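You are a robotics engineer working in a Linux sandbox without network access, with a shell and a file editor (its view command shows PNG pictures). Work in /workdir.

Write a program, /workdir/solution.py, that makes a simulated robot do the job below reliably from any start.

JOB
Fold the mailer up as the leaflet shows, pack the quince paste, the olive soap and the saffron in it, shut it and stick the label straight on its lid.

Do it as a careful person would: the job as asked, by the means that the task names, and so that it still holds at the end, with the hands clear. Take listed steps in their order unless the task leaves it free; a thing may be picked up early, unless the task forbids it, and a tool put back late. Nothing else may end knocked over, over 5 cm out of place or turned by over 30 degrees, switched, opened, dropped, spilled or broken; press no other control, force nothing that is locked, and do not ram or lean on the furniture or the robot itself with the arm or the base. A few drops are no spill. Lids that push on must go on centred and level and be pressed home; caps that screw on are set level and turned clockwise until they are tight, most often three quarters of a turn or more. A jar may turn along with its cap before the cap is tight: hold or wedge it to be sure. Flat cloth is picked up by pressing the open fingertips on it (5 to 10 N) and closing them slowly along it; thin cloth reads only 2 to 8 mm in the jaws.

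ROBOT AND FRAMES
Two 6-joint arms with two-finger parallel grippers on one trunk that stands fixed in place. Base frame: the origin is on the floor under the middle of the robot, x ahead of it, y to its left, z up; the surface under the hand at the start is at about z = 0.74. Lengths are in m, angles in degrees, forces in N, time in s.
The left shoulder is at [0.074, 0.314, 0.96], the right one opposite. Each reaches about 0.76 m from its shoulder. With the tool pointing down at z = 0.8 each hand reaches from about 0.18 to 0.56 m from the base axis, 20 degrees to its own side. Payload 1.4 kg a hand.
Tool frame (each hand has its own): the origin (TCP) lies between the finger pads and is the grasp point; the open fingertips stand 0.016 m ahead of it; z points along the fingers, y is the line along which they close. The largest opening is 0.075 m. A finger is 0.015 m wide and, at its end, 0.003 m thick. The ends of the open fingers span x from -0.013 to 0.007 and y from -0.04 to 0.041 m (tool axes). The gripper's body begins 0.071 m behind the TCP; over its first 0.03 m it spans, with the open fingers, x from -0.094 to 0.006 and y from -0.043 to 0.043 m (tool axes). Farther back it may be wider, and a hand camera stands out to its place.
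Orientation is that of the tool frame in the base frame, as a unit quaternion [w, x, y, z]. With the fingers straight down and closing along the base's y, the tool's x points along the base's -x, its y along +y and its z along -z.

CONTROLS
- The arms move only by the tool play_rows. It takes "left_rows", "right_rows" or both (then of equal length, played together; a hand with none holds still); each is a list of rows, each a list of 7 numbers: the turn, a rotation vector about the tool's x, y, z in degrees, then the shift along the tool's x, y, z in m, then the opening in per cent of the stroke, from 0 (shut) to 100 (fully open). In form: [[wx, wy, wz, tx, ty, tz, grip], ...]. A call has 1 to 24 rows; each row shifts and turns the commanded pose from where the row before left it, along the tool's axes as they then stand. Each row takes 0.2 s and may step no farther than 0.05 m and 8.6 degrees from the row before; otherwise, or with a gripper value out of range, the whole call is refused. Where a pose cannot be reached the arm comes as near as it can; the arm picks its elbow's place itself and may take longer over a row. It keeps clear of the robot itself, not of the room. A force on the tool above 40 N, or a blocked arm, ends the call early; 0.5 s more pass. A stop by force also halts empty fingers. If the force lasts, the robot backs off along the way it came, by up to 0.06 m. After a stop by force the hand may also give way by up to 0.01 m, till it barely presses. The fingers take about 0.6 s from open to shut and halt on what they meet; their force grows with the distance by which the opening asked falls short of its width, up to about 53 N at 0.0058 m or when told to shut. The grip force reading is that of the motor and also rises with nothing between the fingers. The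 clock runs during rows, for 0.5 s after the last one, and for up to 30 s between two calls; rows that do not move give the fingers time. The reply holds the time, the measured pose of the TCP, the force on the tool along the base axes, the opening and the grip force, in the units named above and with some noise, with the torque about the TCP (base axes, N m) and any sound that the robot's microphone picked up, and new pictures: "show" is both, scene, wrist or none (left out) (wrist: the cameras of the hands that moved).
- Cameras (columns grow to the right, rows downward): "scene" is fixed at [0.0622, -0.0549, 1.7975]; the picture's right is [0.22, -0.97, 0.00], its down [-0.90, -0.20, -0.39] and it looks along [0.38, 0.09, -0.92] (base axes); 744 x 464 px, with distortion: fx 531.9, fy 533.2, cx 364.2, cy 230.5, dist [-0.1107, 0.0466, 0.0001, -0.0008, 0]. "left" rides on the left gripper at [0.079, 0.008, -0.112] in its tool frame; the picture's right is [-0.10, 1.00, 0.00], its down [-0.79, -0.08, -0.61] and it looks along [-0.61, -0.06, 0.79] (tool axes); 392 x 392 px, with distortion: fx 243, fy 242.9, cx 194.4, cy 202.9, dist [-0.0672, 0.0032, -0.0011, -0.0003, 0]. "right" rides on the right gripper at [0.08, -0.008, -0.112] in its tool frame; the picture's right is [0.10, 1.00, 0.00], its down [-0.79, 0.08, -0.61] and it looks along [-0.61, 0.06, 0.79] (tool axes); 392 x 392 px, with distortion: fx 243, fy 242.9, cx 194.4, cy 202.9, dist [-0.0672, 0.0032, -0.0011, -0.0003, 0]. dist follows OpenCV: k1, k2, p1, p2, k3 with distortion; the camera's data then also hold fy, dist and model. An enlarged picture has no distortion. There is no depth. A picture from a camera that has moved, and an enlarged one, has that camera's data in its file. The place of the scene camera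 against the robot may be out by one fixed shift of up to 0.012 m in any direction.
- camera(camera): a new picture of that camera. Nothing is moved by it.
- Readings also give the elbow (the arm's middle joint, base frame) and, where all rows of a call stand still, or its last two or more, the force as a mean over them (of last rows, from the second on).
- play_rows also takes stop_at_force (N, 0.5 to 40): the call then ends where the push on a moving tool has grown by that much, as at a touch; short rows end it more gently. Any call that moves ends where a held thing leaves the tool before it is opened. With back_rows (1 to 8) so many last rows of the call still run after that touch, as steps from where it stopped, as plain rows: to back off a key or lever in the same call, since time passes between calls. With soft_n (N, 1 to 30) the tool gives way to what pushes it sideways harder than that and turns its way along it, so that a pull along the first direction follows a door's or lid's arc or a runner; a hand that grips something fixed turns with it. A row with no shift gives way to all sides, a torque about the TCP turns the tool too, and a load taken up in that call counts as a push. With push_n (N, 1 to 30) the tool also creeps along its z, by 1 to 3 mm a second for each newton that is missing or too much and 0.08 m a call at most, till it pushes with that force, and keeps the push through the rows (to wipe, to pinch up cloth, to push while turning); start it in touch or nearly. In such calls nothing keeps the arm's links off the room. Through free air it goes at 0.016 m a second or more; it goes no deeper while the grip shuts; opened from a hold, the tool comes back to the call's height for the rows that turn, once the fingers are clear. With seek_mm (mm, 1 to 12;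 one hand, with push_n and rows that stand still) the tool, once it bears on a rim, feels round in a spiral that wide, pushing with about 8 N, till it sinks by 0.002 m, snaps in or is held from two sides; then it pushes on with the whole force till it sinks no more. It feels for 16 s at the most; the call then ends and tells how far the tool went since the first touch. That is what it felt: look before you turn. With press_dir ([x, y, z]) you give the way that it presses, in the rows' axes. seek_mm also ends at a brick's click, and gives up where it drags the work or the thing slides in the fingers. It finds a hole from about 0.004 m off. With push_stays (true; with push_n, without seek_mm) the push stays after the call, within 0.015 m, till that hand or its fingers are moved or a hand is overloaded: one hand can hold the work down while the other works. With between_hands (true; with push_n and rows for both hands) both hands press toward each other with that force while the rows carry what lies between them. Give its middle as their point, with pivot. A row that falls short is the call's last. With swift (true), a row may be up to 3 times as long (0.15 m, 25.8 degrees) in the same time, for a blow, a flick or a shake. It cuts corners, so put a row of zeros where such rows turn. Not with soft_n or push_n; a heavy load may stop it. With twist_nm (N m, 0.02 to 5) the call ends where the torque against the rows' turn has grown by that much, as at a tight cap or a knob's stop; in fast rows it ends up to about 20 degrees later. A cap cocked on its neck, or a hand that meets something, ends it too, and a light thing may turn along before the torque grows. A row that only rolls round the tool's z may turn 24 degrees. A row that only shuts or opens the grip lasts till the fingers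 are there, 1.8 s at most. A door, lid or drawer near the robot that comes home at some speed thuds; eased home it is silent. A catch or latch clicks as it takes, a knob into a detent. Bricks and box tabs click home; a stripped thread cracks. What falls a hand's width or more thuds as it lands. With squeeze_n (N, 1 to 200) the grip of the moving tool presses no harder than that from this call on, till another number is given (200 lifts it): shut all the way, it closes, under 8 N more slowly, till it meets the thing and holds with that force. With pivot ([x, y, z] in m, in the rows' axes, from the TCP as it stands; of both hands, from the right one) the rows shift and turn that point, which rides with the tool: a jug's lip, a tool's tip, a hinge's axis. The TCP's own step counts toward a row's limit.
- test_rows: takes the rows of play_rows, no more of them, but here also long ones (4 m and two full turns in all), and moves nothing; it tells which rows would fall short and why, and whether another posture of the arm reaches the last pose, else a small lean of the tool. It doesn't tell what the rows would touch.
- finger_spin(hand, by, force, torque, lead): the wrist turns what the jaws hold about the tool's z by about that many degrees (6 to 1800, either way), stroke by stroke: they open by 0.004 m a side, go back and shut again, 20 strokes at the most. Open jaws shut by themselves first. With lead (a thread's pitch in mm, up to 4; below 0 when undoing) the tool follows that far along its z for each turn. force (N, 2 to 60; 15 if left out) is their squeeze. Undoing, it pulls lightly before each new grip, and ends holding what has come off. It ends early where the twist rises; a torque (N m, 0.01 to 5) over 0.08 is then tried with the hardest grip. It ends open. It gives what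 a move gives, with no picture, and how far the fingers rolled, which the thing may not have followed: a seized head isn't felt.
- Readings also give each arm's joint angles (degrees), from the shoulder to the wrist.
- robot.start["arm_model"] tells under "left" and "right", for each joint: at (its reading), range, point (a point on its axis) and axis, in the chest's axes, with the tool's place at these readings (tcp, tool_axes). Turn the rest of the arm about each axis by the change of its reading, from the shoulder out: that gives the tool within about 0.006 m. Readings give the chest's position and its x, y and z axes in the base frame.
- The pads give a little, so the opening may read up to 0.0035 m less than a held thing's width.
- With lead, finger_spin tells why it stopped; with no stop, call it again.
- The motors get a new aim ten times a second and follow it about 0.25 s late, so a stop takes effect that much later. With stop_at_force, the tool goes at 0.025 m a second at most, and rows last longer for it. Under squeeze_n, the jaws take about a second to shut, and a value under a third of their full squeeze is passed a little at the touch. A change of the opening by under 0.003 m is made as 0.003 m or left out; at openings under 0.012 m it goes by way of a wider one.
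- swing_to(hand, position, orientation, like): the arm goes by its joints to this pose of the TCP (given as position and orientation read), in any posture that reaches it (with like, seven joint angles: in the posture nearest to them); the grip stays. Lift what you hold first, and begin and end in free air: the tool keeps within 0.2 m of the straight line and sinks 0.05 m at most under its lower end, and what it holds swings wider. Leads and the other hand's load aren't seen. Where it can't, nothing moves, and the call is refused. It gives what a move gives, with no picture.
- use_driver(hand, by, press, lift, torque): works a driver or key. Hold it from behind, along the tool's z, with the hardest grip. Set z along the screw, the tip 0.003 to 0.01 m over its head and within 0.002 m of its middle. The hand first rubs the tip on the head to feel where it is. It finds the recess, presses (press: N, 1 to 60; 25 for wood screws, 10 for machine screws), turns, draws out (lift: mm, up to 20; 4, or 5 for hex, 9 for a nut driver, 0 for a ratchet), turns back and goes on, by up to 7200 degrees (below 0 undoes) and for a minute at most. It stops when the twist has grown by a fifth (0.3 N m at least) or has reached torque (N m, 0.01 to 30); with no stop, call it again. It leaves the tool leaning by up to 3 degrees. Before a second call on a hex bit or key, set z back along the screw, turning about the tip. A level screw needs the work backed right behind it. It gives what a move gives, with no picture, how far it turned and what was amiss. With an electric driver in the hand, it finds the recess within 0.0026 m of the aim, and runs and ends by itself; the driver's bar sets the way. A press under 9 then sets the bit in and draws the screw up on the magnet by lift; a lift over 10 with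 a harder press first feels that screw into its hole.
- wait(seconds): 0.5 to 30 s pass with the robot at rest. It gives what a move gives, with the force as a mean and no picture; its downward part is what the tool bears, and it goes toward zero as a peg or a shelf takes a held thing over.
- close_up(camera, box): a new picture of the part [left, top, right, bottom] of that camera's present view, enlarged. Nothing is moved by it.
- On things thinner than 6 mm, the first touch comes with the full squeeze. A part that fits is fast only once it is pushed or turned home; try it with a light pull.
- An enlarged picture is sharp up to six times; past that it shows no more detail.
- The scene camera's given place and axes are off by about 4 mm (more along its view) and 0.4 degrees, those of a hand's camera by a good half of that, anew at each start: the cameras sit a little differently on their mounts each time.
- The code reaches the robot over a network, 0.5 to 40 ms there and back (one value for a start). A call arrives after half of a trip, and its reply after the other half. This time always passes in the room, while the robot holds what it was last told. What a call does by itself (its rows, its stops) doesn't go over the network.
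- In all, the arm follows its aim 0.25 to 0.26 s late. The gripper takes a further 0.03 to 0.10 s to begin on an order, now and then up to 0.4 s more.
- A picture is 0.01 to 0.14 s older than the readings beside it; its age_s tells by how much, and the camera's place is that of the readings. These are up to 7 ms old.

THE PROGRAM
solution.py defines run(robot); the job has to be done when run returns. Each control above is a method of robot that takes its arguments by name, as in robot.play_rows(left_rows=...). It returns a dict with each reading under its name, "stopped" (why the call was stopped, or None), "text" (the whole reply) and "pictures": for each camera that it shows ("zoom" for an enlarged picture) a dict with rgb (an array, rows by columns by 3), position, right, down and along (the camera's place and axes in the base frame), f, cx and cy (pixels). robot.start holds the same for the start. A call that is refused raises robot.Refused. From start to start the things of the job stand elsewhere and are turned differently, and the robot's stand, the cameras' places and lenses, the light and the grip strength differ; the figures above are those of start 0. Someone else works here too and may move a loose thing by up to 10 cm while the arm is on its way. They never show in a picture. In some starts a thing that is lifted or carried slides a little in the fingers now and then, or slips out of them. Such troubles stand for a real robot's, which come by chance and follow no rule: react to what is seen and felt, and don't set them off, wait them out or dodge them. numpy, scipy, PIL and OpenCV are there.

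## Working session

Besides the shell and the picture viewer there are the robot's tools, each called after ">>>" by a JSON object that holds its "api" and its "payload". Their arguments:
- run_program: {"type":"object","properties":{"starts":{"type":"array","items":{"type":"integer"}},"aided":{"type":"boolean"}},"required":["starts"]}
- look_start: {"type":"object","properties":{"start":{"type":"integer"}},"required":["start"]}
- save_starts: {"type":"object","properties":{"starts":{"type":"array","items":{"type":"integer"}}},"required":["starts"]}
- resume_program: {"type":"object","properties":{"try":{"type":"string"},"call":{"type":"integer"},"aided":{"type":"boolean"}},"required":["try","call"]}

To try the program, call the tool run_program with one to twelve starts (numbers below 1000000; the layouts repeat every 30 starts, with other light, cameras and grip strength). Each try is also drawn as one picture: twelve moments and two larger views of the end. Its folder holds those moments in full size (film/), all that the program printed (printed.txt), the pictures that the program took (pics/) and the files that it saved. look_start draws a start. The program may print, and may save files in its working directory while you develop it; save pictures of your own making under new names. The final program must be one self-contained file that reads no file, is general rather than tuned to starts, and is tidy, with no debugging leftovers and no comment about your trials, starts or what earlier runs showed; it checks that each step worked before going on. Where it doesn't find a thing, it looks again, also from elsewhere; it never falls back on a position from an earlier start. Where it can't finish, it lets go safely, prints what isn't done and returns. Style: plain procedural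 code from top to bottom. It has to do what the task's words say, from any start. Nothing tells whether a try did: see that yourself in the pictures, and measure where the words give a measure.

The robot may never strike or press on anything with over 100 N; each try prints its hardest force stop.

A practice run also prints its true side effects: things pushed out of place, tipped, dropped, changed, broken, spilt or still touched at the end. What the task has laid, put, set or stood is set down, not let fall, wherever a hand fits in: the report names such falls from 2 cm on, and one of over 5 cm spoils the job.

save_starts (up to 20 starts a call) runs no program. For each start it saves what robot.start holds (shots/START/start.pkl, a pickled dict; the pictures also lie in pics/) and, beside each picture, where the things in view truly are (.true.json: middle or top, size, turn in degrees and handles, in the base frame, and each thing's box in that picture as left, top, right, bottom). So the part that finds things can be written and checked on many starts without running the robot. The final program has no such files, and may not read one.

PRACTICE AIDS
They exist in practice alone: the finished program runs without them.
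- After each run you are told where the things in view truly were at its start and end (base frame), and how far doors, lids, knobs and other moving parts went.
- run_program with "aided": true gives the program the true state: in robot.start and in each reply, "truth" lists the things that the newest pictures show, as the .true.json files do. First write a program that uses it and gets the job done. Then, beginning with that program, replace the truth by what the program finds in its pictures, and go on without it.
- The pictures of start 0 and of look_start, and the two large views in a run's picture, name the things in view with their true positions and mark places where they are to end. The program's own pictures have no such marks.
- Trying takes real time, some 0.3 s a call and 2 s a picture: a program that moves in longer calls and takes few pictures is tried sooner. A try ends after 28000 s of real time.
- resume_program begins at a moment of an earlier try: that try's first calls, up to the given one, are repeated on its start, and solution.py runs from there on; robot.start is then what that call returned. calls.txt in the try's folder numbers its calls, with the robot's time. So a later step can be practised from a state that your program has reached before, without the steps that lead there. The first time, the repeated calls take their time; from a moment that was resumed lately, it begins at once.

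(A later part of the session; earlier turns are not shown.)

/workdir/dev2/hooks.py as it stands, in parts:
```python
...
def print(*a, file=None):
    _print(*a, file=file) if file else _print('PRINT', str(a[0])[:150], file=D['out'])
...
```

>>> {"api": "run_program", "payload": {"starts": [200,201,202,203,204,205,206,207,208,209,210,211], "aided": false}}

```text
start 200: the program ran to its end; ended at 1136 s after 1130 calls; force stops 0; side effects: none; picture: runs/109_start200/film.png
truly, at the start (base frame, m): mailer middle [0.425, 0.083, 0.741], turned -74.0 degrees; quince paste middle [0.514, 0.508, 0.749], turned 19.0 degrees; mailer inside top [0.429, 0.084, 0.743], turned -74.0 degrees; olive soap middle [0.65, 0.37, 0.749], turned 179.0 degrees; saffron middle [0.448, -0.226, 0.748], turned 137.0 degrees; label middle [0.552, -0.162, 0.815], turned -125.0 degrees; mailer left inner wall middle [0.37, 0.273, 0.741], turned to 0.0 degrees (shut 90.0, open 0.0); mailer left wall top middle [0.38, 0.239, 0.741], turned to 0.0 degrees (shut 90.0, open 0.0); mailer left front ear middle [0.312, 0.169, 0.741], turned to -0.0 degrees (shut 90.0, open 0.0); mailer left outer wall middle [0.39, 0.204, 0.741], turned to -0.0 degrees (shut 90.0, open 0.0); mailer left back ear middle [0.475, 0.216, 0.741], turned to 0.0 degrees (shut 90.0, open 0.0); mailer front wall middle [0.342, 0.059, 0.741], turned to -0.0 degrees (shut 90.0, open 0.0); mailer back wall middle [0.508, 0.108, 0.741], turned to -0.0 degrees (shut 90.0, open 0.0); mailer left lid wing middle [0.56, 0.233, 0.741], turned to 0.0 degrees (shut 90.0, open 0.0); mailer lid middle [0.59, 0.131, 0.741], turned to -0.0 degrees (shut 90.0, open 0.0); mailer right front ear middle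 [0.375, -0.05, 0.741], turned to -0.0 degrees (shut 90.0, open 0.0)
truly, at the end (base frame, m): mailer middle [0.409, 0.102, 0.741], turned -89.0 degrees; label middle [0.408, 0.091, 0.806], turned -90.0 degrees; mailer left wall top middle [0.407, 0.192, 0.807], turned to 81.2 degrees (shut 90.0, open 0.0); mailer left front ear middle [0.377, 0.192, 0.773], turned to 89.5 degrees (shut 90.0, open 0.0); mailer left outer wall middle [0.407, 0.196, 0.774], turned to 89.6 degrees (shut 90.0, open 0.0); mailer left inner wall middle [0.407, 0.189, 0.776], turned to 98.1 degrees (shut 90.0, open 0.0); mailer left lid wing middle [0.409, 0.18, 0.781], turned to 99.1 degrees (shut 90.0, open 0.0)
truly, parts that move: mailer left inner wall turns from 90 (shut) to 0 (open) degrees: 0 at the start, 0 to 111.4 on the way, 98.1 at the end; mailer left wall top turns from 90 (shut) to 0 (open) degrees: 0 at the start, 0 to 99 on the way, 81.2 at the end; mailer left front ear turns from 90 (shut) to 0 (open) degrees: -0 at the start, -71 to 145.5 on the way, 89.5 at the end; mailer left outer wall turns from 90 (shut) to 0 (open) degrees: -0 at the start, -0.2 to 90.4 on the way, 89.6 at the end; mailer left back ear turns from 90 (shut) to 0 (open) degrees: 0 at the start, -71.8 to 158.9 on the way, 89.5 at the end; mailer front wall turns from 90 (shut) to 0 (open) degrees: -0 at the start, -0 to 159.1 on the way, 89.3 at the end; mailer back wall turns from 90 (shut) to 0 (open) degrees: -0 at the start, -0 to 159.2 on the way, 91 at the end; mailer left lid wing turns from 90 (shut) to 0 (open) degrees: 0 at the start, -0.2 to 172 on the way, 99.1 at the end
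Trouble: the mailer doesn't tip.
The mailer is folded, packed, shut and labelled.

start 201: the program ran to its end; ended at 1075 s after 1078 calls; force stops 0; side effects: none; picture: runs/109_start201/film.png
truly, at the start (base frame, m): mailer middle [0.407, 0.077, 0.741], turned -107.0 degrees; quince paste middle [0.584, 0.261, 0.749], turned -57.0 degrees; mailer inside top [0.411, 0.076, 0.743], turned -107.0 degrees; olive soap middle [0.437, 0.372, 0.749], turned -78.0 degrees; saffron middle [0.356, -0.282, 0.748], turned 75.0 degrees; label middle [0.602, -0.193, 0.815], turned -57.0 degrees; mailer left front ear middle [0.358, 0.211, 0.741], turned to -0.0 degrees (shut 90.0, open 0.0); mailer right front ear middle [0.293, -0.008, 0.741], turned to -0.0 degrees (shut 90.0, open 0.0); mailer right wall top middle [0.361, -0.078, 0.741], turned to 0.0 degrees (shut 90.0, open 0.0); mailer right inner wall middle [0.351, -0.112, 0.741], turned to 0.0 degrees (shut 90.0, open 0.0); mailer left wall top middle [0.453, 0.232, 0.741], turned to 0.0 degrees (shut 90.0, open 0.0); mailer left outer wall middle [0.443, 0.198, 0.741], turned to -0.0 degrees (shut 90.0, open 0.0); mailer right outer wall middle [0.371, -0.044, 0.741], turned to -0.0 degrees (shut 90.0, open 0.0); mailer left inner wall middle [0.463, 0.266, 0.741], turned to 0.0 degrees (shut 90.0, open 0.0); mailer front wall middle [0.324, 0.102, 0.741], turned to 0.0 degrees (shut 90.0, open 0.0); mailer left back ear middle [0.521, 0.162, 0.741], turned to 0.0 degrees (shut 90.0, open 0.0)
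truly, at the end (base frame, m): mailer middle [0.421, 0.102, 0.741], turned -88.0 degrees; label middle [0.421, 0.082, 0.806], turned -88.0 degrees; mailer left wall top middle [0.418, 0.192, 0.807], turned to 80.1 degrees (shut 90.0, open 0.0); mailer left front ear middle [0.387, 0.191, 0.773], turned to 89.5 degrees (shut 90.0, open 0.0); mailer left outer wall middle [0.418, 0.195, 0.774], turned to 89.7 degrees (shut 90.0, open 0.0); mailer left inner wall middle [0.418, 0.188, 0.776], turned to 99.2 degrees (shut 90.0, open 0.0); mailer left lid wing middle [0.42, 0.18, 0.781], turned to 99.1 degrees (shut 90.0, open 0.0)
truly, parts that move: mailer left front ear turns from 90 (shut) to 0 (open) degrees: -0 at the start, -53.5 to 146.9 on the way, 89.5 at the end; mailer right front ear turns from 90 (shut) to 0 (open) degrees: -0 at the start, -53.5 to 141.7 on the way, 89.5 at the end; mailer right wall top turns from 90 (shut) to 0 (open) degrees: 0 at the start, 0 to 90 on the way, 80.8 at the end; mailer right inner wall turns from 90 (shut) to 0 (open) degrees: 0 at the start, 0 to 110.8 on the way, 98.4 at the end; mailer left wall top turns from 90 (shut) to 0 (open) degrees: 0 at the start, 0 to 99 on the way, 80.1 at the end; mailer left outer wall turns from 90 (shut) to 0 (open) degrees: -0 at the start, -0 to 90.4 on the way, 89.7 at the end; mailer right outer wall turns from 90 (shut) to 0 (open) degrees: -0 at the start, -0 to 90.4 on the way, 89.6 at the end; mailer left inner wall turns from 90 (shut) to 0 (open) degrees: 0 at the start, 0 to 106.2 on the way, 99.2 at the end
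The mailer is folded, packed, shut and labelled.

start 202: the program ran to its end; ended at 1100 s after 1083 calls; force stops 0; side effects: none; picture: runs/109_start202/film.png
truly, at the start (base frame, m): mailer middle [0.474, 0.163, 0.741], turned 141.0 degrees; quince paste middle [0.41, 0.432, 0.749], turned 112.0 degrees; mailer inside top [0.471, 0.16, 0.743], turned 141.0 degrees; olive soap middle [0.524, 0.504, 0.749], turned 166.0 degrees; saffron middle [0.47, -0.162, 0.748], turned -166.0 degrees; label middle [0.617, -0.183, 0.815], turned -106.0 degrees; mailer right wall top middle [0.347, 0.264, 0.741], turned to -0.0 degrees (shut 90.0, open 0.0); mailer right inner wall middle [0.32, 0.286, 0.741], turned to -0.0 degrees (shut 90.0, open 0.0); mailer right outer wall middle [0.375, 0.242, 0.741], turned to -0.0 degrees (shut 90.0, open 0.0); mailer right back ear middle [0.332, 0.168, 0.741], turned to 0.0 degrees (shut 90.0, open 0.0); mailer right front ear middle [0.438, 0.3, 0.741], turned to -0.0 degrees (shut 90.0, open 0.0); mailer right lid wing middle [0.284, 0.095, 0.741], turned to -0.0 degrees (shut 90.0, open 0.0); mailer back wall middle [0.419, 0.095, 0.741], turned to -0.0 degrees (shut 90.0, open 0.0); mailer front wall middle [0.527, 0.23, 0.741], turned to 0.0 degrees (shut 90.0, open 0.0); mailer lid middle [0.366, 0.029, 0.741], turned to -0.0 degrees (shut 90.0, open 0.0); mailer tuck flap middle [0.316, -0.034, 0.741], turned to -0.0 degrees (shut 90.0, open 0.0)
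truly, at the end (base frame, m): mailer middle [0.408, 0.111, 0.741], turned -88.0 degrees; label middle [0.409, 0.09, 0.806], turned -89.0 degrees; mailer left wall top middle [0.404, 0.202, 0.807], turned to 81.1 degrees (shut 90.0, open 0.0); mailer left front ear middle [0.374, 0.2, 0.773], turned to 89.5 degrees (shut 90.0, open 0.0); mailer left outer wall middle [0.404, 0.205, 0.774], turned to 89.6 degrees (shut 90.0, open 0.0); mailer left inner wall middle [0.405, 0.198, 0.776], turned to 98.2 degrees (shut 90.0, open 0.0); mailer left lid wing middle [0.406, 0.19, 0.781], turned to 99.5 degrees (shut 90.0, open 0.0)
truly, parts that move: mailer right wall top turns from 90 (shut) to 0 (open) degrees: -0 at the start, -0 to 99.1 on the way, 82.1 at the end; mailer right inner wall turns from 90 (shut) to 0 (open) degrees: -0 at the start, -0 to 107.9 on the way, 97.2 at the end; mailer right outer wall turns from 90 (shut) to 0 (open) degrees: -0 at the start, -0 to 90.4 on the way, 89.6 at the end; mailer right back ear turns from 90 (shut) to 0 (open) degrees: 0 at the start, -70.6 to 147.4 on the way, 89.5 at the end; mailer right front ear turns from 90 (shut) to 0 (open) degrees: -0 at the start, -43.3 to 142.1 on the way, 89.5 at the end; mailer right lid wing turns from 90 (shut) to 0 (open) degrees: -0 at the start, -0.7 to 172 on the way, 98 at the end; mailer back wall turns from 90 (shut) to 0 (open) degrees: -0 at the start, -0 to 158.8 on the way, 91 at the end; mailer front wall turns from 90 (shut) to 0 (open) degrees: 0 at the start, 0 to 151.2 on the way, 89.3 at the end
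The mailer is folded, packed, shut and labelled.

start 203: the program ran to its end; ended at 1102 s after 1088 calls; force stops 0; side effects: none; picture: runs/109_start203/film.png
truly, at the start (base frame, m): mailer middle [0.469, 0.084, 0.741], turned 78.0 degrees; quince paste middle [0.363, 0.496, 0.749], turned -158.0 degrees; mailer inside top [0.465, 0.085, 0.743], turned 78.0 degrees; olive soap middle [0.329, 0.377, 0.749], turned -135.0 degrees; saffron middle [0.3, -0.177, 0.748], turned -117.0 degrees; label middle [0.508, -0.225, 0.815], turned -81.0 degrees; mailer right lid wing middle [0.323, 0.224, 0.741], turned to 0.0 degrees (shut 90.0, open 0.0); mailer right back ear middle [0.41, 0.213, 0.741], turned to 0.0 degrees (shut 90.0, open 0.0); mailer left lid wing middle [0.28, 0.016, 0.741], turned to 0.0 degrees (shut 90.0, open 0.0); mailer lid middle [0.301, 0.12, 0.741], turned to -0.0 degrees (shut 90.0, open 0.0); mailer tuck flap middle [0.222, 0.137, 0.741], turned to -0.0 degrees (shut 90.0, open 0.0); mailer left back ear middle [0.362, -0.009, 0.741], turned to 0.0 degrees (shut 90.0, open 0.0); mailer back wall middle [0.384, 0.102, 0.741], turned to -0.0 degrees (shut 90.0, open 0.0); mailer right outer wall middle [0.495, 0.208, 0.741], turned to -0.0 degrees (shut 90.0, open 0.0); mailer right wall top middle [0.503, 0.243, 0.741], turned to 0.0 degrees (shut 90.0, open 0.0); mailer left wall top middle [0.436, -0.074, 0.741], turned to 0.0 degrees (shut 90.0, open 0.0)
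truly, at the end (base frame, m): mailer middle [0.406, 0.095, 0.741], turned -88.0 degrees; label middle [0.405, 0.074, 0.806], turned -87.0 degrees; mailer left wall top middle [0.402, 0.185, 0.807], turned to 77.8 degrees (shut 90.0, open 0.0); mailer left front ear middle [0.372, 0.184, 0.773], turned to 89.5 degrees (shut 90.0, open 0.0); mailer left outer wall middle [0.402, 0.188, 0.774], turned to 89.7 degrees (shut 90.0, open 0.0); mailer left inner wall middle [0.403, 0.181, 0.776], turned to 101.4 degrees (shut 90.0, open 0.0); mailer left lid wing middle [0.404, 0.173, 0.781], turned to 99.5 degrees (shut 90.0, open 0.0)
truly, parts that move: mailer right lid wing turns from 90 (shut) to 0 (open) degrees: 0 at the start, -1.1 to 172 on the way, 99.4 at the end; mailer right back ear turns from 90 (shut) to 0 (open) degrees: 0 at the start, -70.9 to 146.9 on the way, 89.5 at the end; mailer left lid wing turns from 90 (shut) to 0 (open) degrees: 0 at the start, -1.4 to 172 on the way, 99.5 at the end; mailer lid turns from 90 (shut) to 0 (open) degrees: -0 at the start, -27.3 to 91.5 on the way, 91.5 at the end; mailer tuck flap turns from 90 (shut) to 0 (open) degrees: -0 at the start, -0 to 115.1 on the way, 88.1 at the end; mailer left back ear turns from 90 (shut) to 0 (open) degrees: 0 at the start, -70.9 to 161 on the way, 89.5 at the end; mailer back wall turns from 90 (shut) to 0 (open) degrees: -0 at the start, -0 to 158.9 on the way, 91 at the end; mailer right outer wall turns from 90 (shut) to 0 (open) degrees: -0 at the start, -0 to 90.4 on the way, 89.6 at the end
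The mailer is folded, packed, shut and labelled.

start 204: the program ran to its end; ended at 1090 s after 1094 calls; force stops 0; side effects: none; picture: runs/109_start204/film.png
truly, at the start (base frame, m): mailer middle [0.418, 0.114, 0.741], turned -126.0 degrees; quince paste middle [0.33, 0.292, 0.749], turned -84.0 degrees; mailer inside top [0.421, 0.111, 0.743], turned -126.0 degrees; olive soap middle [0.476, 0.401, 0.749], turned 9.0 degrees; saffron middle [0.333, -0.279, 0.748], turned 58.0 degrees; label middle [0.508, -0.248, 0.815], turned -110.0 degrees; mailer right inner wall middle [0.303, -0.047, 0.741], turned to 0.0 degrees (shut 90.0, open 0.0); mailer right wall top middle [0.324, -0.018, 0.741], turned to 0.0 degrees (shut 90.0, open 0.0); mailer right outer wall middle [0.345, 0.011, 0.741], turned to -0.0 degrees (shut 90.0, open 0.0); mailer right back ear middle [0.421, -0.029, 0.741], turned to 0.0 degrees (shut 90.0, open 0.0); mailer right front ear middle [0.283, 0.071, 0.741], turned to -0.0 degrees (shut 90.0, open 0.0); mailer right lid wing middle [0.496, -0.073, 0.741], turned to 0.0 degrees (shut 90.0, open 0.0); mailer front wall middle [0.348, 0.164, 0.741], turned to 0.0 degrees (shut 90.0, open 0.0); mailer left front ear middle [0.415, 0.256, 0.741], turned to -0.0 degrees (shut 90.0, open 0.0); mailer back wall middle [0.489, 0.063, 0.741], turned to -0.0 degrees (shut 90.0, open 0.0); label feeder middle [0.547, -0.262, 0.777], turned -110.0 degrees
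truly, at the end (base frame, m): mailer middle [0.421, 0.104, 0.741], turned -89.0 degrees; label middle [0.418, 0.084, 0.806], turned -89.0 degrees; mailer left wall top middle [0.419, 0.194, 0.807], turned to 81.1 degrees (shut 90.0, open 0.0); mailer left front ear middle [0.388, 0.193, 0.773], turned to 89.5 degrees (shut 90.0, open 0.0); mailer left outer wall middle [0.419, 0.197, 0.774], turned to 89.6 degrees (shut 90.0, open 0.0); mailer left inner wall middle [0.419, 0.19, 0.776], turned to 98.2 degrees (shut 90.0, open 0.0); mailer left lid wing middle [0.421, 0.182, 0.781], turned to 99.4 degrees (shut 90.0, open 0.0); label feeder middle [0.547, -0.262, 0.777], turned -110.0 degrees
truly, parts that move: mailer right inner wall turns from 90 (shut) to 0 (open) degrees: 0 at the start, 0 to 110.9 on the way, 98.2 at the end; mailer right wall top turns from 90 (shut) to 0 (open) degrees: 0 at the start, 0 to 98.7 on the way, 81.1 at the end; mailer right outer wall turns from 90 (shut) to 0 (open) degrees: -0 at the start, -0 to 90.4 on the way, 89.6 at the end; mailer right back ear turns from 90 (shut) to 0 (open) degrees: 0 at the start, -70.5 to 142.8 on the way, 89.5 at the end; mailer right front ear turns from 90 (shut) to 0 (open) degrees: -0 at the start, -69.9 to 144.1 on the way, 89.5 at the end; mailer right lid wing turns from 90 (shut) to 0 (open) degrees: 0 at the start, -0.9 to 172 on the way, 99.8 at the end; mailer front wall turns from 90 (shut) to 0 (open) degrees: 0 at the start, 0 to 158.7 on the way, 89.3 at the end; mailer left front ear turns from 90 (shut) to 0 (open) degrees: -0 at the start, -69.9 to 143.8 on the way, 89.5 at the end
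The mailer is folded, packed, shut and labelled.

start 205: the program ran to its end; ended at 1414 s after 1448 calls; force stops 0; side effects: none; picture: runs/109_start205/film.png
truly, at the start (base frame, m): mailer middle [0.35, 0.046, 0.741], turned -58.0 degrees; quince paste middle [0.22, 0.32, 0.749], turned -96.0 degrees; mailer inside top [0.353, 0.049, 0.743], turned -58.0 degrees; olive soap middle [0.446, 0.321, 0.749], turned 20.0 degrees; saffron middle [0.386, -0.241, 0.748], turned 13.0 degrees; label middle [0.53, -0.228, 0.815], turned -73.0 degrees; mailer right front ear middle [0.338, -0.095, 0.741], turned to -0.0 degrees (shut 90.0, open 0.0); mailer right outer wall middle [0.416, -0.061, 0.741], turned to -0.0 degrees (shut 90.0, open 0.0); mailer front wall middle [0.277, 0.001, 0.741], turned to 0.0 degrees (shut 90.0, open 0.0); mailer right wall top middle [0.435, -0.091, 0.741], turned to 0.0 degrees (shut 90.0, open 0.0); mailer right inner wall middle [0.454, -0.121, 0.741], turned to 0.0 degrees (shut 90.0, open 0.0); mailer right back ear middle [0.482, -0.005, 0.741], turned to 0.0 degrees (shut 90.0, open 0.0); mailer left wall top middle [0.265, 0.184, 0.741], turned to 0.0 degrees (shut 90.0, open 0.0); mailer left outer wall middle [0.283, 0.154, 0.741], turned to -0.0 degrees (shut 90.0, open 0.0); mailer left inner wall middle [0.246, 0.214, 0.741], turned to 0.0 degrees (shut 90.0, open 0.0); mailer left back ear middle [0.362, 0.188, 0.741], turned to 0.0 degrees (shut 90.0, open 0.0)
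truly, at the end (base frame, m): mailer middle [0.414, 0.092, 0.741], turned -88.0 degrees; label middle [0.415, 0.072, 0.806], turned -89.0 degrees; mailer left wall top middle [0.411, 0.182, 0.807], turned to 81.1 degrees (shut 90.0, open 0.0); mailer left front ear middle [0.38, 0.181, 0.773], turned to 89.5 degrees (shut 90.0, open 0.0); mailer left outer wall middle [0.41, 0.185, 0.774], turned to 89.6 degrees (shut 90.0, open 0.0); mailer left inner wall middle [0.411, 0.178, 0.776], turned to 98.2 degrees (shut 90.0, open 0.0); mailer left lid wing middle [0.412, 0.17, 0.781], turned to 99.3 degrees (shut 90.0, open 0.0)
truly, parts that move: mailer right front ear turns from 90 (shut) to 0 (open) degrees: -0 at the start, -69.5 to 139.6 on the way, 89.5 at the end; mailer right outer wall turns from 90 (shut) to 0 (open) degrees: -0 at the start, -0 to 90.4 on the way, 89.6 at the end; mailer front wall turns from 90 (shut) to 0 (open) degrees: 0 at the start, 0 to 158.6 on the way, 89.3 at the end; mailer right wall top turns from 90 (shut) to 0 (open) degrees: 0 at the start, 0 to 99 on the way, 80.7 at the end; mailer right inner wall turns from 90 (shut) to 0 (open) degrees: 0 at the start, 0 to 98.8 on the way, 98.6 at the end; mailer right back ear turns from 90 (shut) to 0 (open) degrees: 0 at the start, -74.3 to 143.8 on the way, 89.5 at the end; mailer left wall top turns from 90 (shut) to 0 (open) degrees: 0 at the start, 0 to 99.2 on the way, 81.1 at the end; mailer left outer wall turns from 90 (shut) to 0 (open) degrees: -0 at the start, -0 to 90.4 on the way, 89.6 at the end
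Trouble: the cartons stay in the way.
The mailer is folded, packed, shut and labelled.

start 206: the program ran to its end; ended at 1128 s after 1142 calls; force stops 0; side effects: none; picture: runs/109_start206/film.png
truly, at the start (base frame, m): mailer middle [0.463, -0.032, 0.741], turned -94.0 degrees; quince paste middle [0.429, 0.3, 0.749], turned -39.0 degrees; mailer inside top [0.467, -0.033, 0.743], turned -94.0 degrees; olive soap middle [0.677, 0.241, 0.749], turned -159.0 degrees; saffron middle [0.582, -0.213, 0.748], turned -109.0 degrees; label middle [0.571, -0.328, 0.815], turned -115.0 degrees; mailer right front ear middle [0.37, -0.139, 0.741], turned to -0.0 degrees (shut 90.0, open 0.0); mailer left front ear middle [0.387, 0.088, 0.741], turned to -0.0 degrees (shut 90.0, open 0.0); mailer front wall middle [0.377, -0.026, 0.741], turned to 0.0 degrees (shut 90.0, open 0.0); mailer right outer wall middle [0.454, -0.158, 0.741], turned to -0.0 degrees (shut 90.0, open 0.0); mailer right wall top middle [0.451, -0.194, 0.741], turned to 0.0 degrees (shut 90.0, open 0.0); mailer right inner wall middle [0.449, -0.229, 0.741], turned to 0.0 degrees (shut 90.0, open 0.0); mailer left outer wall middle [0.472, 0.093, 0.741], turned to -0.0 degrees (shut 90.0, open 0.0); mailer left wall top middle [0.475, 0.129, 0.741], turned to 0.0 degrees (shut 90.0, open 0.0); mailer left inner wall middle [0.478, 0.164, 0.741], turned to 0.0 degrees (shut 90.0, open 0.0); mailer right back ear middle [0.54, -0.152, 0.741], turned to 0.0 degrees (shut 90.0, open 0.0)
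truly, at the end (base frame, m): mailer middle [0.424, 0.097, 0.741], turned -90.0 degrees; label middle [0.425, 0.078, 0.806], turned -90.0 degrees; mailer left wall top middle [0.423, 0.187, 0.807], turned to 80.7 degrees (shut 90.0, open 0.0); mailer left front ear middle [0.393, 0.187, 0.773], turned to 89.5 degrees (shut 90.0, open 0.0); mailer left outer wall middle [0.423, 0.19, 0.774], turned to 89.6 degrees (shut 90.0, open 0.0); mailer left inner wall middle [0.423, 0.183, 0.776], turned to 98.6 degrees (shut 90.0, open 0.0); mailer left lid wing middle [0.425, 0.175, 0.781], turned to 99.1 degrees (shut 90.0, open 0.0)
truly, parts that move: mailer right front ear turns from 90 (shut) to 0 (open) degrees: -0 at the start, -69.8 to 139.5 on the way, 89.5 at the end; mailer left front ear turns from 90 (shut) to 0 (open) degrees: -0 at the start, -69.8 to 145.2 on the way, 89.5 at the end; mailer front wall turns from 90 (shut) to 0 (open) degrees: 0 at the start, 0 to 158.7 on the way, 89.3 at the end; mailer right outer wall turns from 90 (shut) to 0 (open) degrees: -0 at the start, -0 to 90.4 on the way, 89.6 at the end; mailer right wall top turns from 90 (shut) to 0 (open) degrees: 0 at the start, 0 to 99.1 on the way, 81 at the end; mailer right inner wall turns from 90 (shut) to 0 (open) degrees: 0 at the start, 0 to 105.8 on the way, 98.3 at the end; mailer left outer wall turns from 90 (shut) to 0 (open) degrees: -0 at the start, -0 to 90.4 on the way, 89.6 at the end; mailer left wall top turns from 90 (shut) to 0 (open) degrees: 0 at the start, 0 to 99.1 on the way, 80.7 at the end
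The mailer is folded, packed, shut and labelled.

start 207: the program ran to its end; ended at 1066 s after 1055 calls; force stops 0; side effects: none; picture: runs/109_start207/film.png
truly, at the start (base frame, m): mailer middle [0.366, 0.163, 0.741], turned 3.0 degrees; quince paste middle [0.342, 0.497, 0.749], turned 130.0 degrees; mailer inside top [0.365, 0.167, 0.743], turned 3.0 degrees; olive soap middle [0.504, 0.484, 0.749], turned -92.0 degrees; saffron middle [0.259, -0.004, 0.748], turned -96.0 degrees; label middle [0.476, -0.173, 0.815], turned -111.0 degrees; mailer lid middle [0.356, 0.334, 0.741], turned to -0.0 degrees (shut 90.0, open 0.0); mailer back wall middle [0.361, 0.25, 0.741], turned to -0.0 degrees (shut 90.0, open 0.0); mailer left lid wing middle [0.25, 0.328, 0.741], turned to 0.0 degrees (shut 90.0, open 0.0); mailer tuck flap middle [0.351, 0.415, 0.741], turned to -0.0 degrees (shut 90.0, open 0.0); mailer left back ear middle [0.247, 0.242, 0.741], turned to 0.0 degrees (shut 90.0, open 0.0); mailer right lid wing middle [0.461, 0.34, 0.741], turned to 0.0 degrees (shut 90.0, open 0.0); mailer right back ear middle [0.474, 0.255, 0.741], turned to 0.0 degrees (shut 90.0, open 0.0); mailer left outer wall middle [0.24, 0.156, 0.741], turned to -0.0 degrees (shut 90.0, open 0.0); label feeder middle [0.514, -0.188, 0.777], turned -111.0 degrees; mailer left wall top middle [0.204, 0.154, 0.741], turned to -0.0 degrees (shut 90.0, open 0.0)
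truly, at the end (base frame, m): mailer middle [0.41, 0.103, 0.741], turned -91.0 degrees; label middle [0.41, 0.084, 0.806], turned -91.0 degrees; mailer left wall top middle [0.412, 0.193, 0.807], turned to 82.9 degrees (shut 90.0, open 0.0); mailer left front ear middle [0.381, 0.194, 0.773], turned to 89.5 degrees (shut 90.0, open 0.0); mailer left outer wall middle [0.412, 0.196, 0.774], turned to 89.6 degrees (shut 90.0, open 0.0); mailer left inner wall middle [0.412, 0.189, 0.775], turned to 96.5 degrees (shut 90.0, open 0.0); mailer left lid wing middle [0.413, 0.181, 0.781], turned to 99.1 degrees (shut 90.0, open 0.0)
truly, parts that move: mailer lid turns from 90 (shut) to 0 (open) degrees: -0 at the start, -29.6 to 91.5 on the way, 91.5 at the end; mailer back wall turns from 90 (shut) to 0 (open) degrees: -0 at the start, -0 to 158.7 on the way, 91 at the end; mailer left lid wing turns from 90 (shut) to 0 (open) degrees: 0 at the start, -1.4 to 172 on the way, 99.1 at the end; mailer tuck flap turns from 90 (shut) to 0 (open) degrees: -0 at the start, -0 to 110.6 on the way, 88.1 at the end; mailer left back ear turns from 90 (shut) to 0 (open) degrees: 0 at the start, -70.2 to 161.8 on the way, 89.5 at the end; mailer right lid wing turns from 90 (shut) to 0 (open) degrees: 0 at the start, -1.5 to 172 on the way, 98.5 at the end; mailer right back ear turns from 90 (shut) to 0 (open) degrees: 0 at the start, -70.2 to 150.7 on the way, 89.5 at the end; mailer left outer wall turns from 90 (shut) to 0 (open) degrees: -0 at the start, -0 to 90.4 on the way, 89.6 at the end
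The mailer is folded, packed, shut and labelled.

start 208: the program ran to its end; ended at 1117 s after 1090 calls; force stops 0; side effects: none; picture: runs/109_start208/film.png
truly, at the start (base frame, m): mailer middle [0.433, 0.012, 0.741], turned -95.0 degrees; quince paste middle [0.449, 0.293, 0.749], turned 173.0 degrees; mailer inside top [0.437, 0.012, 0.743], turned -95.0 degrees; olive soap middle [0.544, 0.355, 0.749], turned -106.0 degrees; saffron middle [0.357, -0.366, 0.748], turned -146.0 degrees; label middle [0.524, -0.251, 0.815], turned -105.0 degrees; mailer left front ear middle [0.358, 0.133, 0.741], turned to -0.0 degrees (shut 90.0, open 0.0); mailer front wall middle [0.347, 0.02, 0.741], turned to 0.0 degrees (shut 90.0, open 0.0); mailer right front ear middle [0.338, -0.094, 0.741], turned to -0.0 degrees (shut 90.0, open 0.0); mailer left outer wall middle [0.444, 0.138, 0.741], turned to -0.0 degrees (shut 90.0, open 0.0); mailer left wall top middle [0.447, 0.174, 0.741], turned to 0.0 degrees (shut 90.0, open 0.0); mailer left inner wall middle [0.45, 0.209, 0.741], turned to 0.0 degrees (shut 90.0, open 0.0); mailer right outer wall middle [0.422, -0.113, 0.741], turned to -0.0 degrees (shut 90.0, open 0.0); mailer right wall top middle [0.418, -0.149, 0.741], turned to 0.0 degrees (shut 90.0, open 0.0); mailer right inner wall middle [0.415, -0.184, 0.741], turned to 0.0 degrees (shut 90.0, open 0.0); mailer left back ear middle [0.527, 0.118, 0.741], turned to 0.0 degrees (shut 90.0, open 0.0)
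truly, at the end (base frame, m): mailer middle [0.408, 0.099, 0.741], turned -88.0 degrees; label middle [0.407, 0.081, 0.806], turned -87.0 degrees; mailer left wall top middle [0.404, 0.189, 0.807], turned to 84.7 degrees (shut 90.0, open 0.0); mailer left front ear middle [0.374, 0.188, 0.773], turned to 89.5 degrees (shut 90.0, open 0.0); mailer left outer wall middle [0.404, 0.192, 0.774], turned to 89.6 degrees (shut 90.0, open 0.0); mailer left inner wall middle [0.405, 0.185, 0.775], turned to 94.6 degrees (shut 90.0, open 0.0); mailer left lid wing middle [0.406, 0.177, 0.781], turned to 99.4 degrees (shut 90.0, open 0.0)
truly, parts that move: mailer left front ear turns from 90 (shut) to 0 (open) degrees: -0 at the start, -58.9 to 145 on the way, 89.5 at the end; mailer front wall turns from 90 (shut) to 0 (open) degrees: 0 at the start, 0 to 155.6 on the way, 89.3 at the end; mailer right front ear turns from 90 (shut) to 0 (open) degrees: -0 at the start, -58.9 to 141.6 on the way, 89.5 at the end; mailer left outer wall turns from 90 (shut) to 0 (open) degrees: -0 at the start, -0 to 90.4 on the way, 89.6 at the end; mailer left wall top turns from 90 (shut) to 0 (open) degrees: 0 at the start, 0 to 98.9 on the way, 84.7 at the end; mailer left inner wall turns from 90 (shut) to 0 (open) degrees: 0 at the start, 0 to 105.6 on the way, 94.6 at the end; mailer right outer wall turns from 90 (shut) to 0 (open) degrees: -0 at the start, -0 to 90.4 on the way, 89.6 at the end; mailer right wall top turns from 90 (shut) to 0 (open) degrees: 0 at the start, 0 to 99.2 on the way, 81.2 at the end
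The mailer is folded, packed, shut and labelled.

start 209: the program ran to its end; ended at 1126 s after 1131 calls; force stops 0; side effects: none; picture: runs/109_start209/film.png
truly, at the start (base frame, m): mailer middle [0.313, 0.126, 0.741], turned -91.0 degrees; quince paste middle [0.497, 0.338, 0.749], turned 84.0 degrees; mailer inside top [0.317, 0.126, 0.743], turned -91.0 degrees; olive soap middle [0.363, 0.438, 0.749], turned 100.0 degrees; saffron middle [0.359, -0.165, 0.748], turned 60.0 degrees; label middle [0.568, -0.162, 0.815], turned -91.0 degrees; mailer left wall top middle [0.317, 0.288, 0.741], turned to 0.0 degrees (shut 90.0, open 0.0); mailer right wall top middle [0.31, -0.036, 0.741], turned to 0.0 degrees (shut 90.0, open 0.0); mailer right inner wall middle [0.309, -0.071, 0.741], turned to 0.0 degrees (shut 90.0, open 0.0); mailer left inner wall middle [0.317, 0.323, 0.741], turned to 0.0 degrees (shut 90.0, open 0.0); mailer left outer wall middle [0.316, 0.252, 0.741], turned to -0.0 degrees (shut 90.0, open 0.0); mailer right outer wall middle [0.31, 0.0, 0.741], turned to -0.0 degrees (shut 90.0, open 0.0); mailer right front ear middle [0.226, 0.014, 0.741], turned to -0.0 degrees (shut 90.0, open 0.0); mailer left back ear middle [0.401, 0.238, 0.741], turned to 0.0 degrees (shut 90.0, open 0.0); mailer left front ear middle [0.23, 0.241, 0.741], turned to -0.0 degrees (shut 90.0, open 0.0); mailer right back ear middle [0.396, 0.01, 0.741], turned to 0.0 degrees (shut 90.0, open 0.0)
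truly, at the end (base frame, m): mailer middle [0.412, 0.098, 0.741], turned -89.0 degrees; label middle [0.412, 0.078, 0.806], turned -89.0 degrees; mailer left wall top middle [0.411, 0.188, 0.807], turned to 79.9 degrees (shut 90.0, open 0.0); mailer left front ear middle [0.38, 0.188, 0.773], turned to 89.5 degrees (shut 90.0, open 0.0); mailer left outer wall middle [0.411, 0.192, 0.774], turned to 89.7 degrees (shut 90.0, open 0.0); mailer left inner wall middle [0.411, 0.185, 0.776], turned to 99.3 degrees (shut 90.0, open 0.0); mailer left lid wing middle [0.412, 0.176, 0.781], turned to 99.3 degrees (shut 90.0, open 0.0)
truly, parts that move: mailer left wall top turns from 90 (shut) to 0 (open) degrees: 0 at the start, 0 to 98.9 on the way, 79.9 at the end; mailer right wall top turns from 90 (shut) to 0 (open) degrees: 0 at the start, 0 to 99.1 on the way, 81.2 at the end; mailer right inner wall turns from 90 (shut) to 0 (open) degrees: 0 at the start, 0 to 109.4 on the way, 98.1 at the end; mailer left inner wall turns from 90 (shut) to 0 (open) degrees: 0 at the start, 0 to 111.2 on the way, 99.3 at the end; mailer left outer wall turns from 90 (shut) to 0 (open) degrees: -0 at the start, -0 to 90.4 on the way, 89.7 at the end; mailer right outer wall turns from 90 (shut) to 0 (open) degrees: -0 at the start, -0 to 90.4 on the way, 89.6 at the end; mailer right front ear turns from 90 (shut) to 0 (open) degrees: -0 at the start, -36.5 to 144.5 on the way, 89.5 at the end; mailer left back ear turns from 90 (shut) to 0 (open) degrees: 0 at the start, -74.7 to 165.4 on the way, 89.5 at the end
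The mailer is folded, packed, shut and labelled.

start 210: the program ran to its end; ended at 1048 s after 1050 calls; force stops 0; side effects: none; picture: runs/109_start210/film.png
truly, at the start (base frame, m): mailer middle [0.369, 0.075, 0.741], turned -60.0 degrees; quince paste middle [0.47, 0.502, 0.749], turned 112.0 degrees; mailer inside top [0.372, 0.077, 0.743], turned -60.0 degrees; olive soap middle [0.623, 0.391, 0.749], turned -141.0 degrees; saffron middle [0.456, -0.208, 0.748], turned 3.0 degrees; label middle [0.535, -0.246, 0.815], turned -104.0 degrees; mailer left wall top middle [0.288, 0.215, 0.741], turned to 0.0 degrees (shut 90.0, open 0.0); mailer left inner wall middle [0.271, 0.246, 0.741], turned to 0.0 degrees (shut 90.0, open 0.0); mailer left outer wall middle [0.306, 0.184, 0.741], turned to -0.0 degrees (shut 90.0, open 0.0); mailer left back ear middle [0.386, 0.216, 0.741], turned to 0.0 degrees (shut 90.0, open 0.0); mailer left front ear middle [0.238, 0.131, 0.741], turned to -0.0 degrees (shut 90.0, open 0.0); mailer left lid wing middle [0.465, 0.252, 0.741], turned to 0.0 degrees (shut 90.0, open 0.0); mailer back wall middle [0.444, 0.118, 0.741], turned to -0.0 degrees (shut 90.0, open 0.0); mailer front wall middle [0.294, 0.032, 0.741], turned to 0.0 degrees (shut 90.0, open 0.0); mailer lid middle [0.518, 0.16, 0.741], turned to -0.0 degrees (shut 90.0, open 0.0); mailer tuck flap middle [0.588, 0.2, 0.741], turned to -0.0 degrees (shut 90.0, open 0.0)
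truly, at the end (base frame, m): mailer middle [0.4, 0.105, 0.741], turned -90.0 degrees; label middle [0.398, 0.088, 0.806], turned -91.0 degrees; mailer left wall top middle [0.4, 0.195, 0.807], turned to 81.1 degrees (shut 90.0, open 0.0); mailer left front ear middle [0.37, 0.195, 0.773], turned to 89.5 degrees (shut 90.0, open 0.0); mailer left outer wall middle [0.4, 0.199, 0.774], turned to 89.6 degrees (shut 90.0, open 0.0); mailer left inner wall middle [0.4, 0.192, 0.776], turned to 98.2 degrees (shut 90.0, open 0.0); mailer left lid wing middle [0.402, 0.183, 0.781], turned to 99.3 degrees (shut 90.0, open 0.0)
truly, parts that move: mailer left wall top turns from 90 (shut) to 0 (open) degrees: 0 at the start, 0 to 99.1 on the way, 81.1 at the end; mailer left inner wall turns from 90 (shut) to 0 (open) degrees: 0 at the start, 0 to 110.3 on the way, 98.2 at the end; mailer left outer wall turns from 90 (shut) to 0 (open) degrees: -0 at the start, -0 to 90.4 on the way, 89.6 at the end; mailer left back ear turns from 90 (shut) to 0 (open) degrees: 0 at the start, -71.6 to 162.6 on the way, 89.5 at the end; mailer left front ear turns from 90 (shut) to 0 (open) degrees: -0 at the start, -69.3 to 145 on the way, 89.5 at the end; mailer left lid wing turns from 90 (shut) to 0 (open) degrees: 0 at the start, -0.2 to 172 on the way, 99.3 at the end; mailer back wall turns from 90 (shut) to 0 (open) degrees: -0 at the start, -0 to 159.1 on the way, 91 at the end; mailer front wall turns from 90 (shut) to 0 (open) degrees: 0 at the start, 0 to 158.6 on the way, 89.3 at the end
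The mailer is folded, packed, shut and labelled.

start 211: the program ran to its end; ended at 1065 s after 1071 calls; force stops 0; side effects: none; picture: runs/109_start211/film.png
truly, at the start (base frame, m): mailer middle [0.395, 0.126, 0.741], turned -77.0 degrees; quince paste middle [0.307, 0.435, 0.749], turned 76.0 degrees; mailer inside top [0.399, 0.127, 0.743], turned -77.0 degrees; olive soap middle [0.461, 0.445, 0.749], turned 165.0 degrees; saffron middle [0.417, -0.29, 0.748], turned 39.0 degrees; label middle [0.525, -0.192, 0.815], turned -91.0 degrees; mailer right front ear middle [0.339, -0.004, 0.741], turned to -0.0 degrees (shut 90.0, open 0.0); mailer front wall middle [0.311, 0.106, 0.741], turned to 0.0 degrees (shut 90.0, open 0.0); mailer right outer wall middle [0.424, 0.003, 0.741], turned to -0.0 degrees (shut 90.0, open 0.0); mailer right wall top middle [0.433, -0.031, 0.741], turned to 0.0 degrees (shut 90.0, open 0.0); mailer right inner wall middle [0.441, -0.066, 0.741], turned to 0.0 degrees (shut 90.0, open 0.0); mailer left front ear middle [0.286, 0.217, 0.741], turned to -0.0 degrees (shut 90.0, open 0.0); mailer left wall top middle [0.358, 0.283, 0.741], turned to 0.0 degrees (shut 90.0, open 0.0); mailer left outer wall middle [0.366, 0.249, 0.741], turned to -0.0 degrees (shut 90.0, open 0.0); mailer left inner wall middle [0.349, 0.318, 0.741], turned to 0.0 degrees (shut 90.0, open 0.0); mailer right back ear middle [0.504, 0.035, 0.741], turned to 0.0 degrees (shut 90.0, open 0.0)
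truly, at the end (base frame, m): mailer middle [0.416, 0.101, 0.741], turned -90.0 degrees; label middle [0.413, 0.083, 0.806], turned -90.0 degrees; mailer left wall top middle [0.415, 0.191, 0.807], turned to 80.7 degrees (shut 90.0, open 0.0); mailer left front ear middle [0.385, 0.191, 0.773], turned to 89.5 degrees (shut 90.0, open 0.0); mailer left outer wall middle [0.415, 0.194, 0.774], turned to 89.6 degrees (shut 90.0, open 0.0); mailer left inner wall middle [0.415, 0.187, 0.776], turned to 98.6 degrees (shut 90.0, open 0.0); mailer left lid wing middle [0.417, 0.179, 0.781], turned to 99.3 degrees (shut 90.0, open 0.0)
truly, parts that move: mailer right front ear turns from 90 (shut) to 0 (open) degrees: -0 at the start, -69.6 to 142.3 on the way, 89.5 at the end; mailer front wall turns from 90 (shut) to 0 (open) degrees: 0 at the start, 0 to 158.7 on the way, 89.3 at the end; mailer right outer wall turns from 90 (shut) to 0 (open) degrees: -0 at the start, -0 to 90.4 on the way, 89.6 at the end; mailer right wall top turns from 90 (shut) to 0 (open) degrees: 0 at the start, 0 to 99.1 on the way, 80.6 at the end; mailer right inner wall turns from 90 (shut) to 0 (open) degrees: 0 at the start, 0 to 98.9 on the way, 98.7 at the end; mailer left front ear turns from 90 (shut) to 0 (open) degrees: -0 at the start, -69.6 to 144.7 on the way, 89.5 at the end; mailer left wall top turns from 90 (shut) to 0 (open) degrees: 0 at the start, 0 to 98.7 on the way, 80.7 at the end; mailer left outer wall turns from 90 (shut) to 0 (open) degrees: -0 at the start, -0 to 90.4 on the way, 89.6 at the end
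The mailer is folded, packed, shut and labelled.
```

```bash
cd /workdir; ls runs/109_start200 runs/109_start200/film; ls runs/109_start200/pics | wc -l; ls runs/109_start200/pics | tail -40; python3 -c "
from PIL import Image
print(Image.open('runs/109_start200/film.png').size)"
```

```text
runs/109_start200:
calls.txt
film
film.png
pics
printed.txt
solution.py

runs/109_start200/film:
00_0s.png
01_37s.png
02_85s.png
03_127s.png
04_180s.png
05_265s.png
06_412s.png
07_570s.png
08_704s.png
09_822s.png
10_1016s.png
11_1136s.png
282
837_left.json
837_left.png
843_zoom.json
843_zoom.png
844_zoom.json
844_zoom.png
849_right.json
849_right.png
850_zoom.json
850_zoom.png
854_left.json
854_left.png
886_left.json
886_left.png
892_zoom.json
892_zoom.png
893_zoom.json
893_zoom.png
898_left.json
898_left.png
899_zoom.json
899_zoom.png
903_right.json
903_right.png
933_right.json
933_right.png
942_left.json
942_left.png
944_right.json
944_right.png
945_zoom.json
945_zoom.png
955_left.json
955_left.png
956_zoom.json
956_zoom.png
994_left.json
994_left.png
995_zoom.json
995_zoom.png
(1280, 1000)
```

View /workdir/runs/109_start200/film.png

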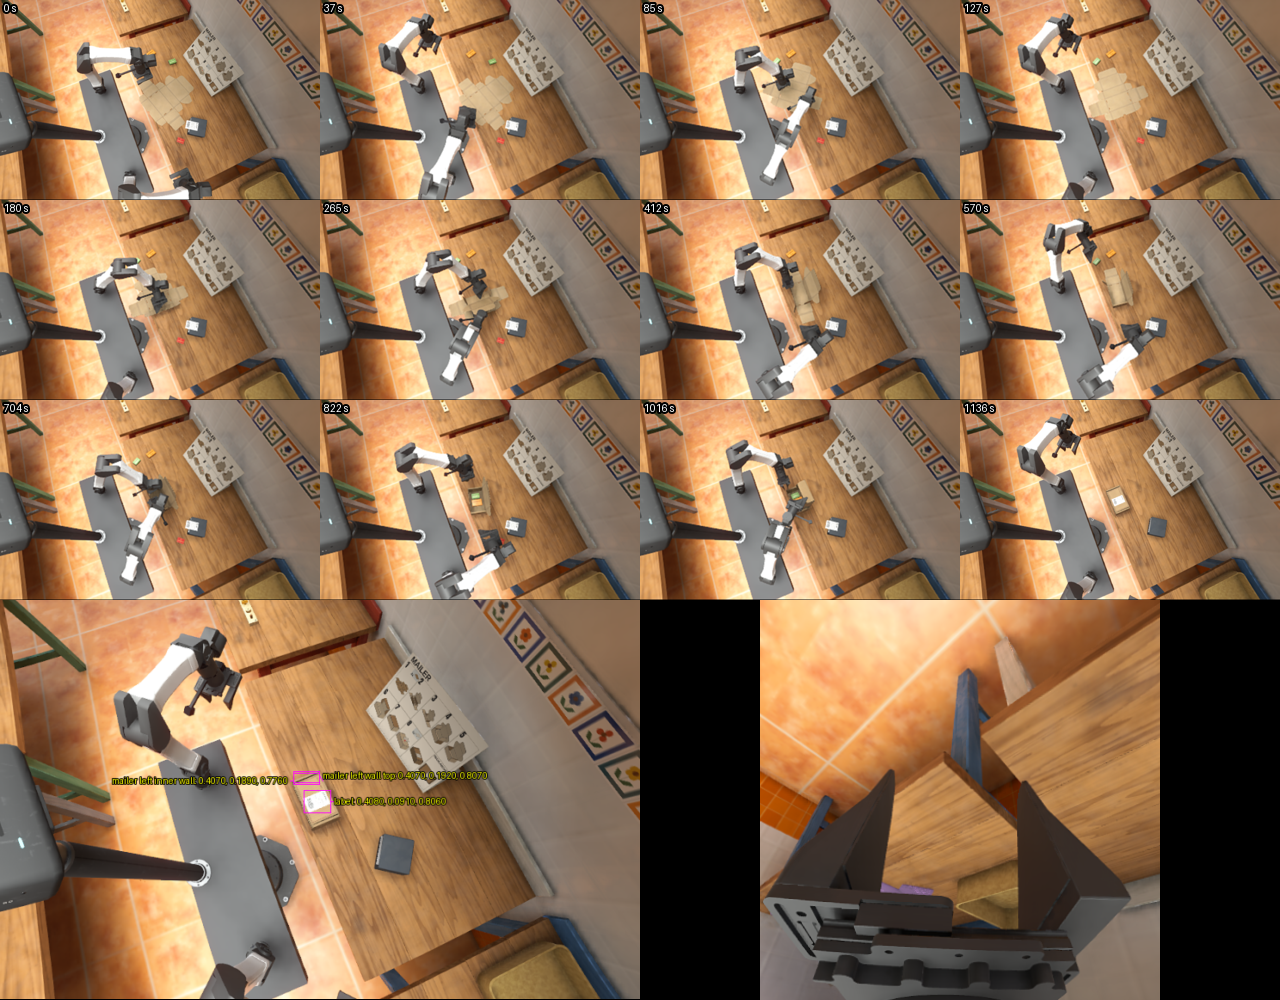

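```bash
cd /workdir; cat > dev2/sheet.py <<'EOF'
"""python3 dev2/sheet.py 'NNN_*' out.png : packed view + final view of each run"""
import sys,glob,os,re
from PIL import Image, ImageDraw
runs=sorted(glob.glob('/workdir/runs/'+sys.argv[1]))
W,H=320,200
sheet=Image.new('RGB',(W*4,H*((len(runs)+1)//2)))
for k,r in enumerate(runs):
    pics=sorted(glob.glob(r+'/pics/*_zoom.png'),key=lambda p:int(os.path.basename(p).split('_')[0]))
    n=[int(os.path.basename(p).split('_')[0]) for p in pics]
    back=int(sys.argv[3]) if len(sys.argv)>3 else 11
    for j,p in enumerate((pics[-back],pics[-1])):
        im=Image.open(p).convert('RGB').resize((W,H),Image.LANCZOS)
        ImageDraw.Draw(im).text((3,3),os.path.basename(r)[4:]+' '+os.path.basename(p),fill=(255,255,0))
        sheet.paste(im,((k%2*2+j)*W,k//2*H))
sheet.save(sys.argv[2])
EOF
ls runs/109_start201/pics | grep zoom.png | sort -n | tail -16 | tr '\n' ' '; python3 dev2/sheet.py '109_*' /tmp/sheet109.png 9
```

```text
838_zoom.png 844_zoom.png 890_zoom.png 901_zoom.png 940_zoom.png 953_zoom.png 965_zoom.png 1003_zoom.png 1009_zoom.png 1055_zoom.png 1058_zoom.png 1059_zoom.png 1060_zoom.png 1083_zoom.png 1086_zoom.png 1136_zoom.png 
```

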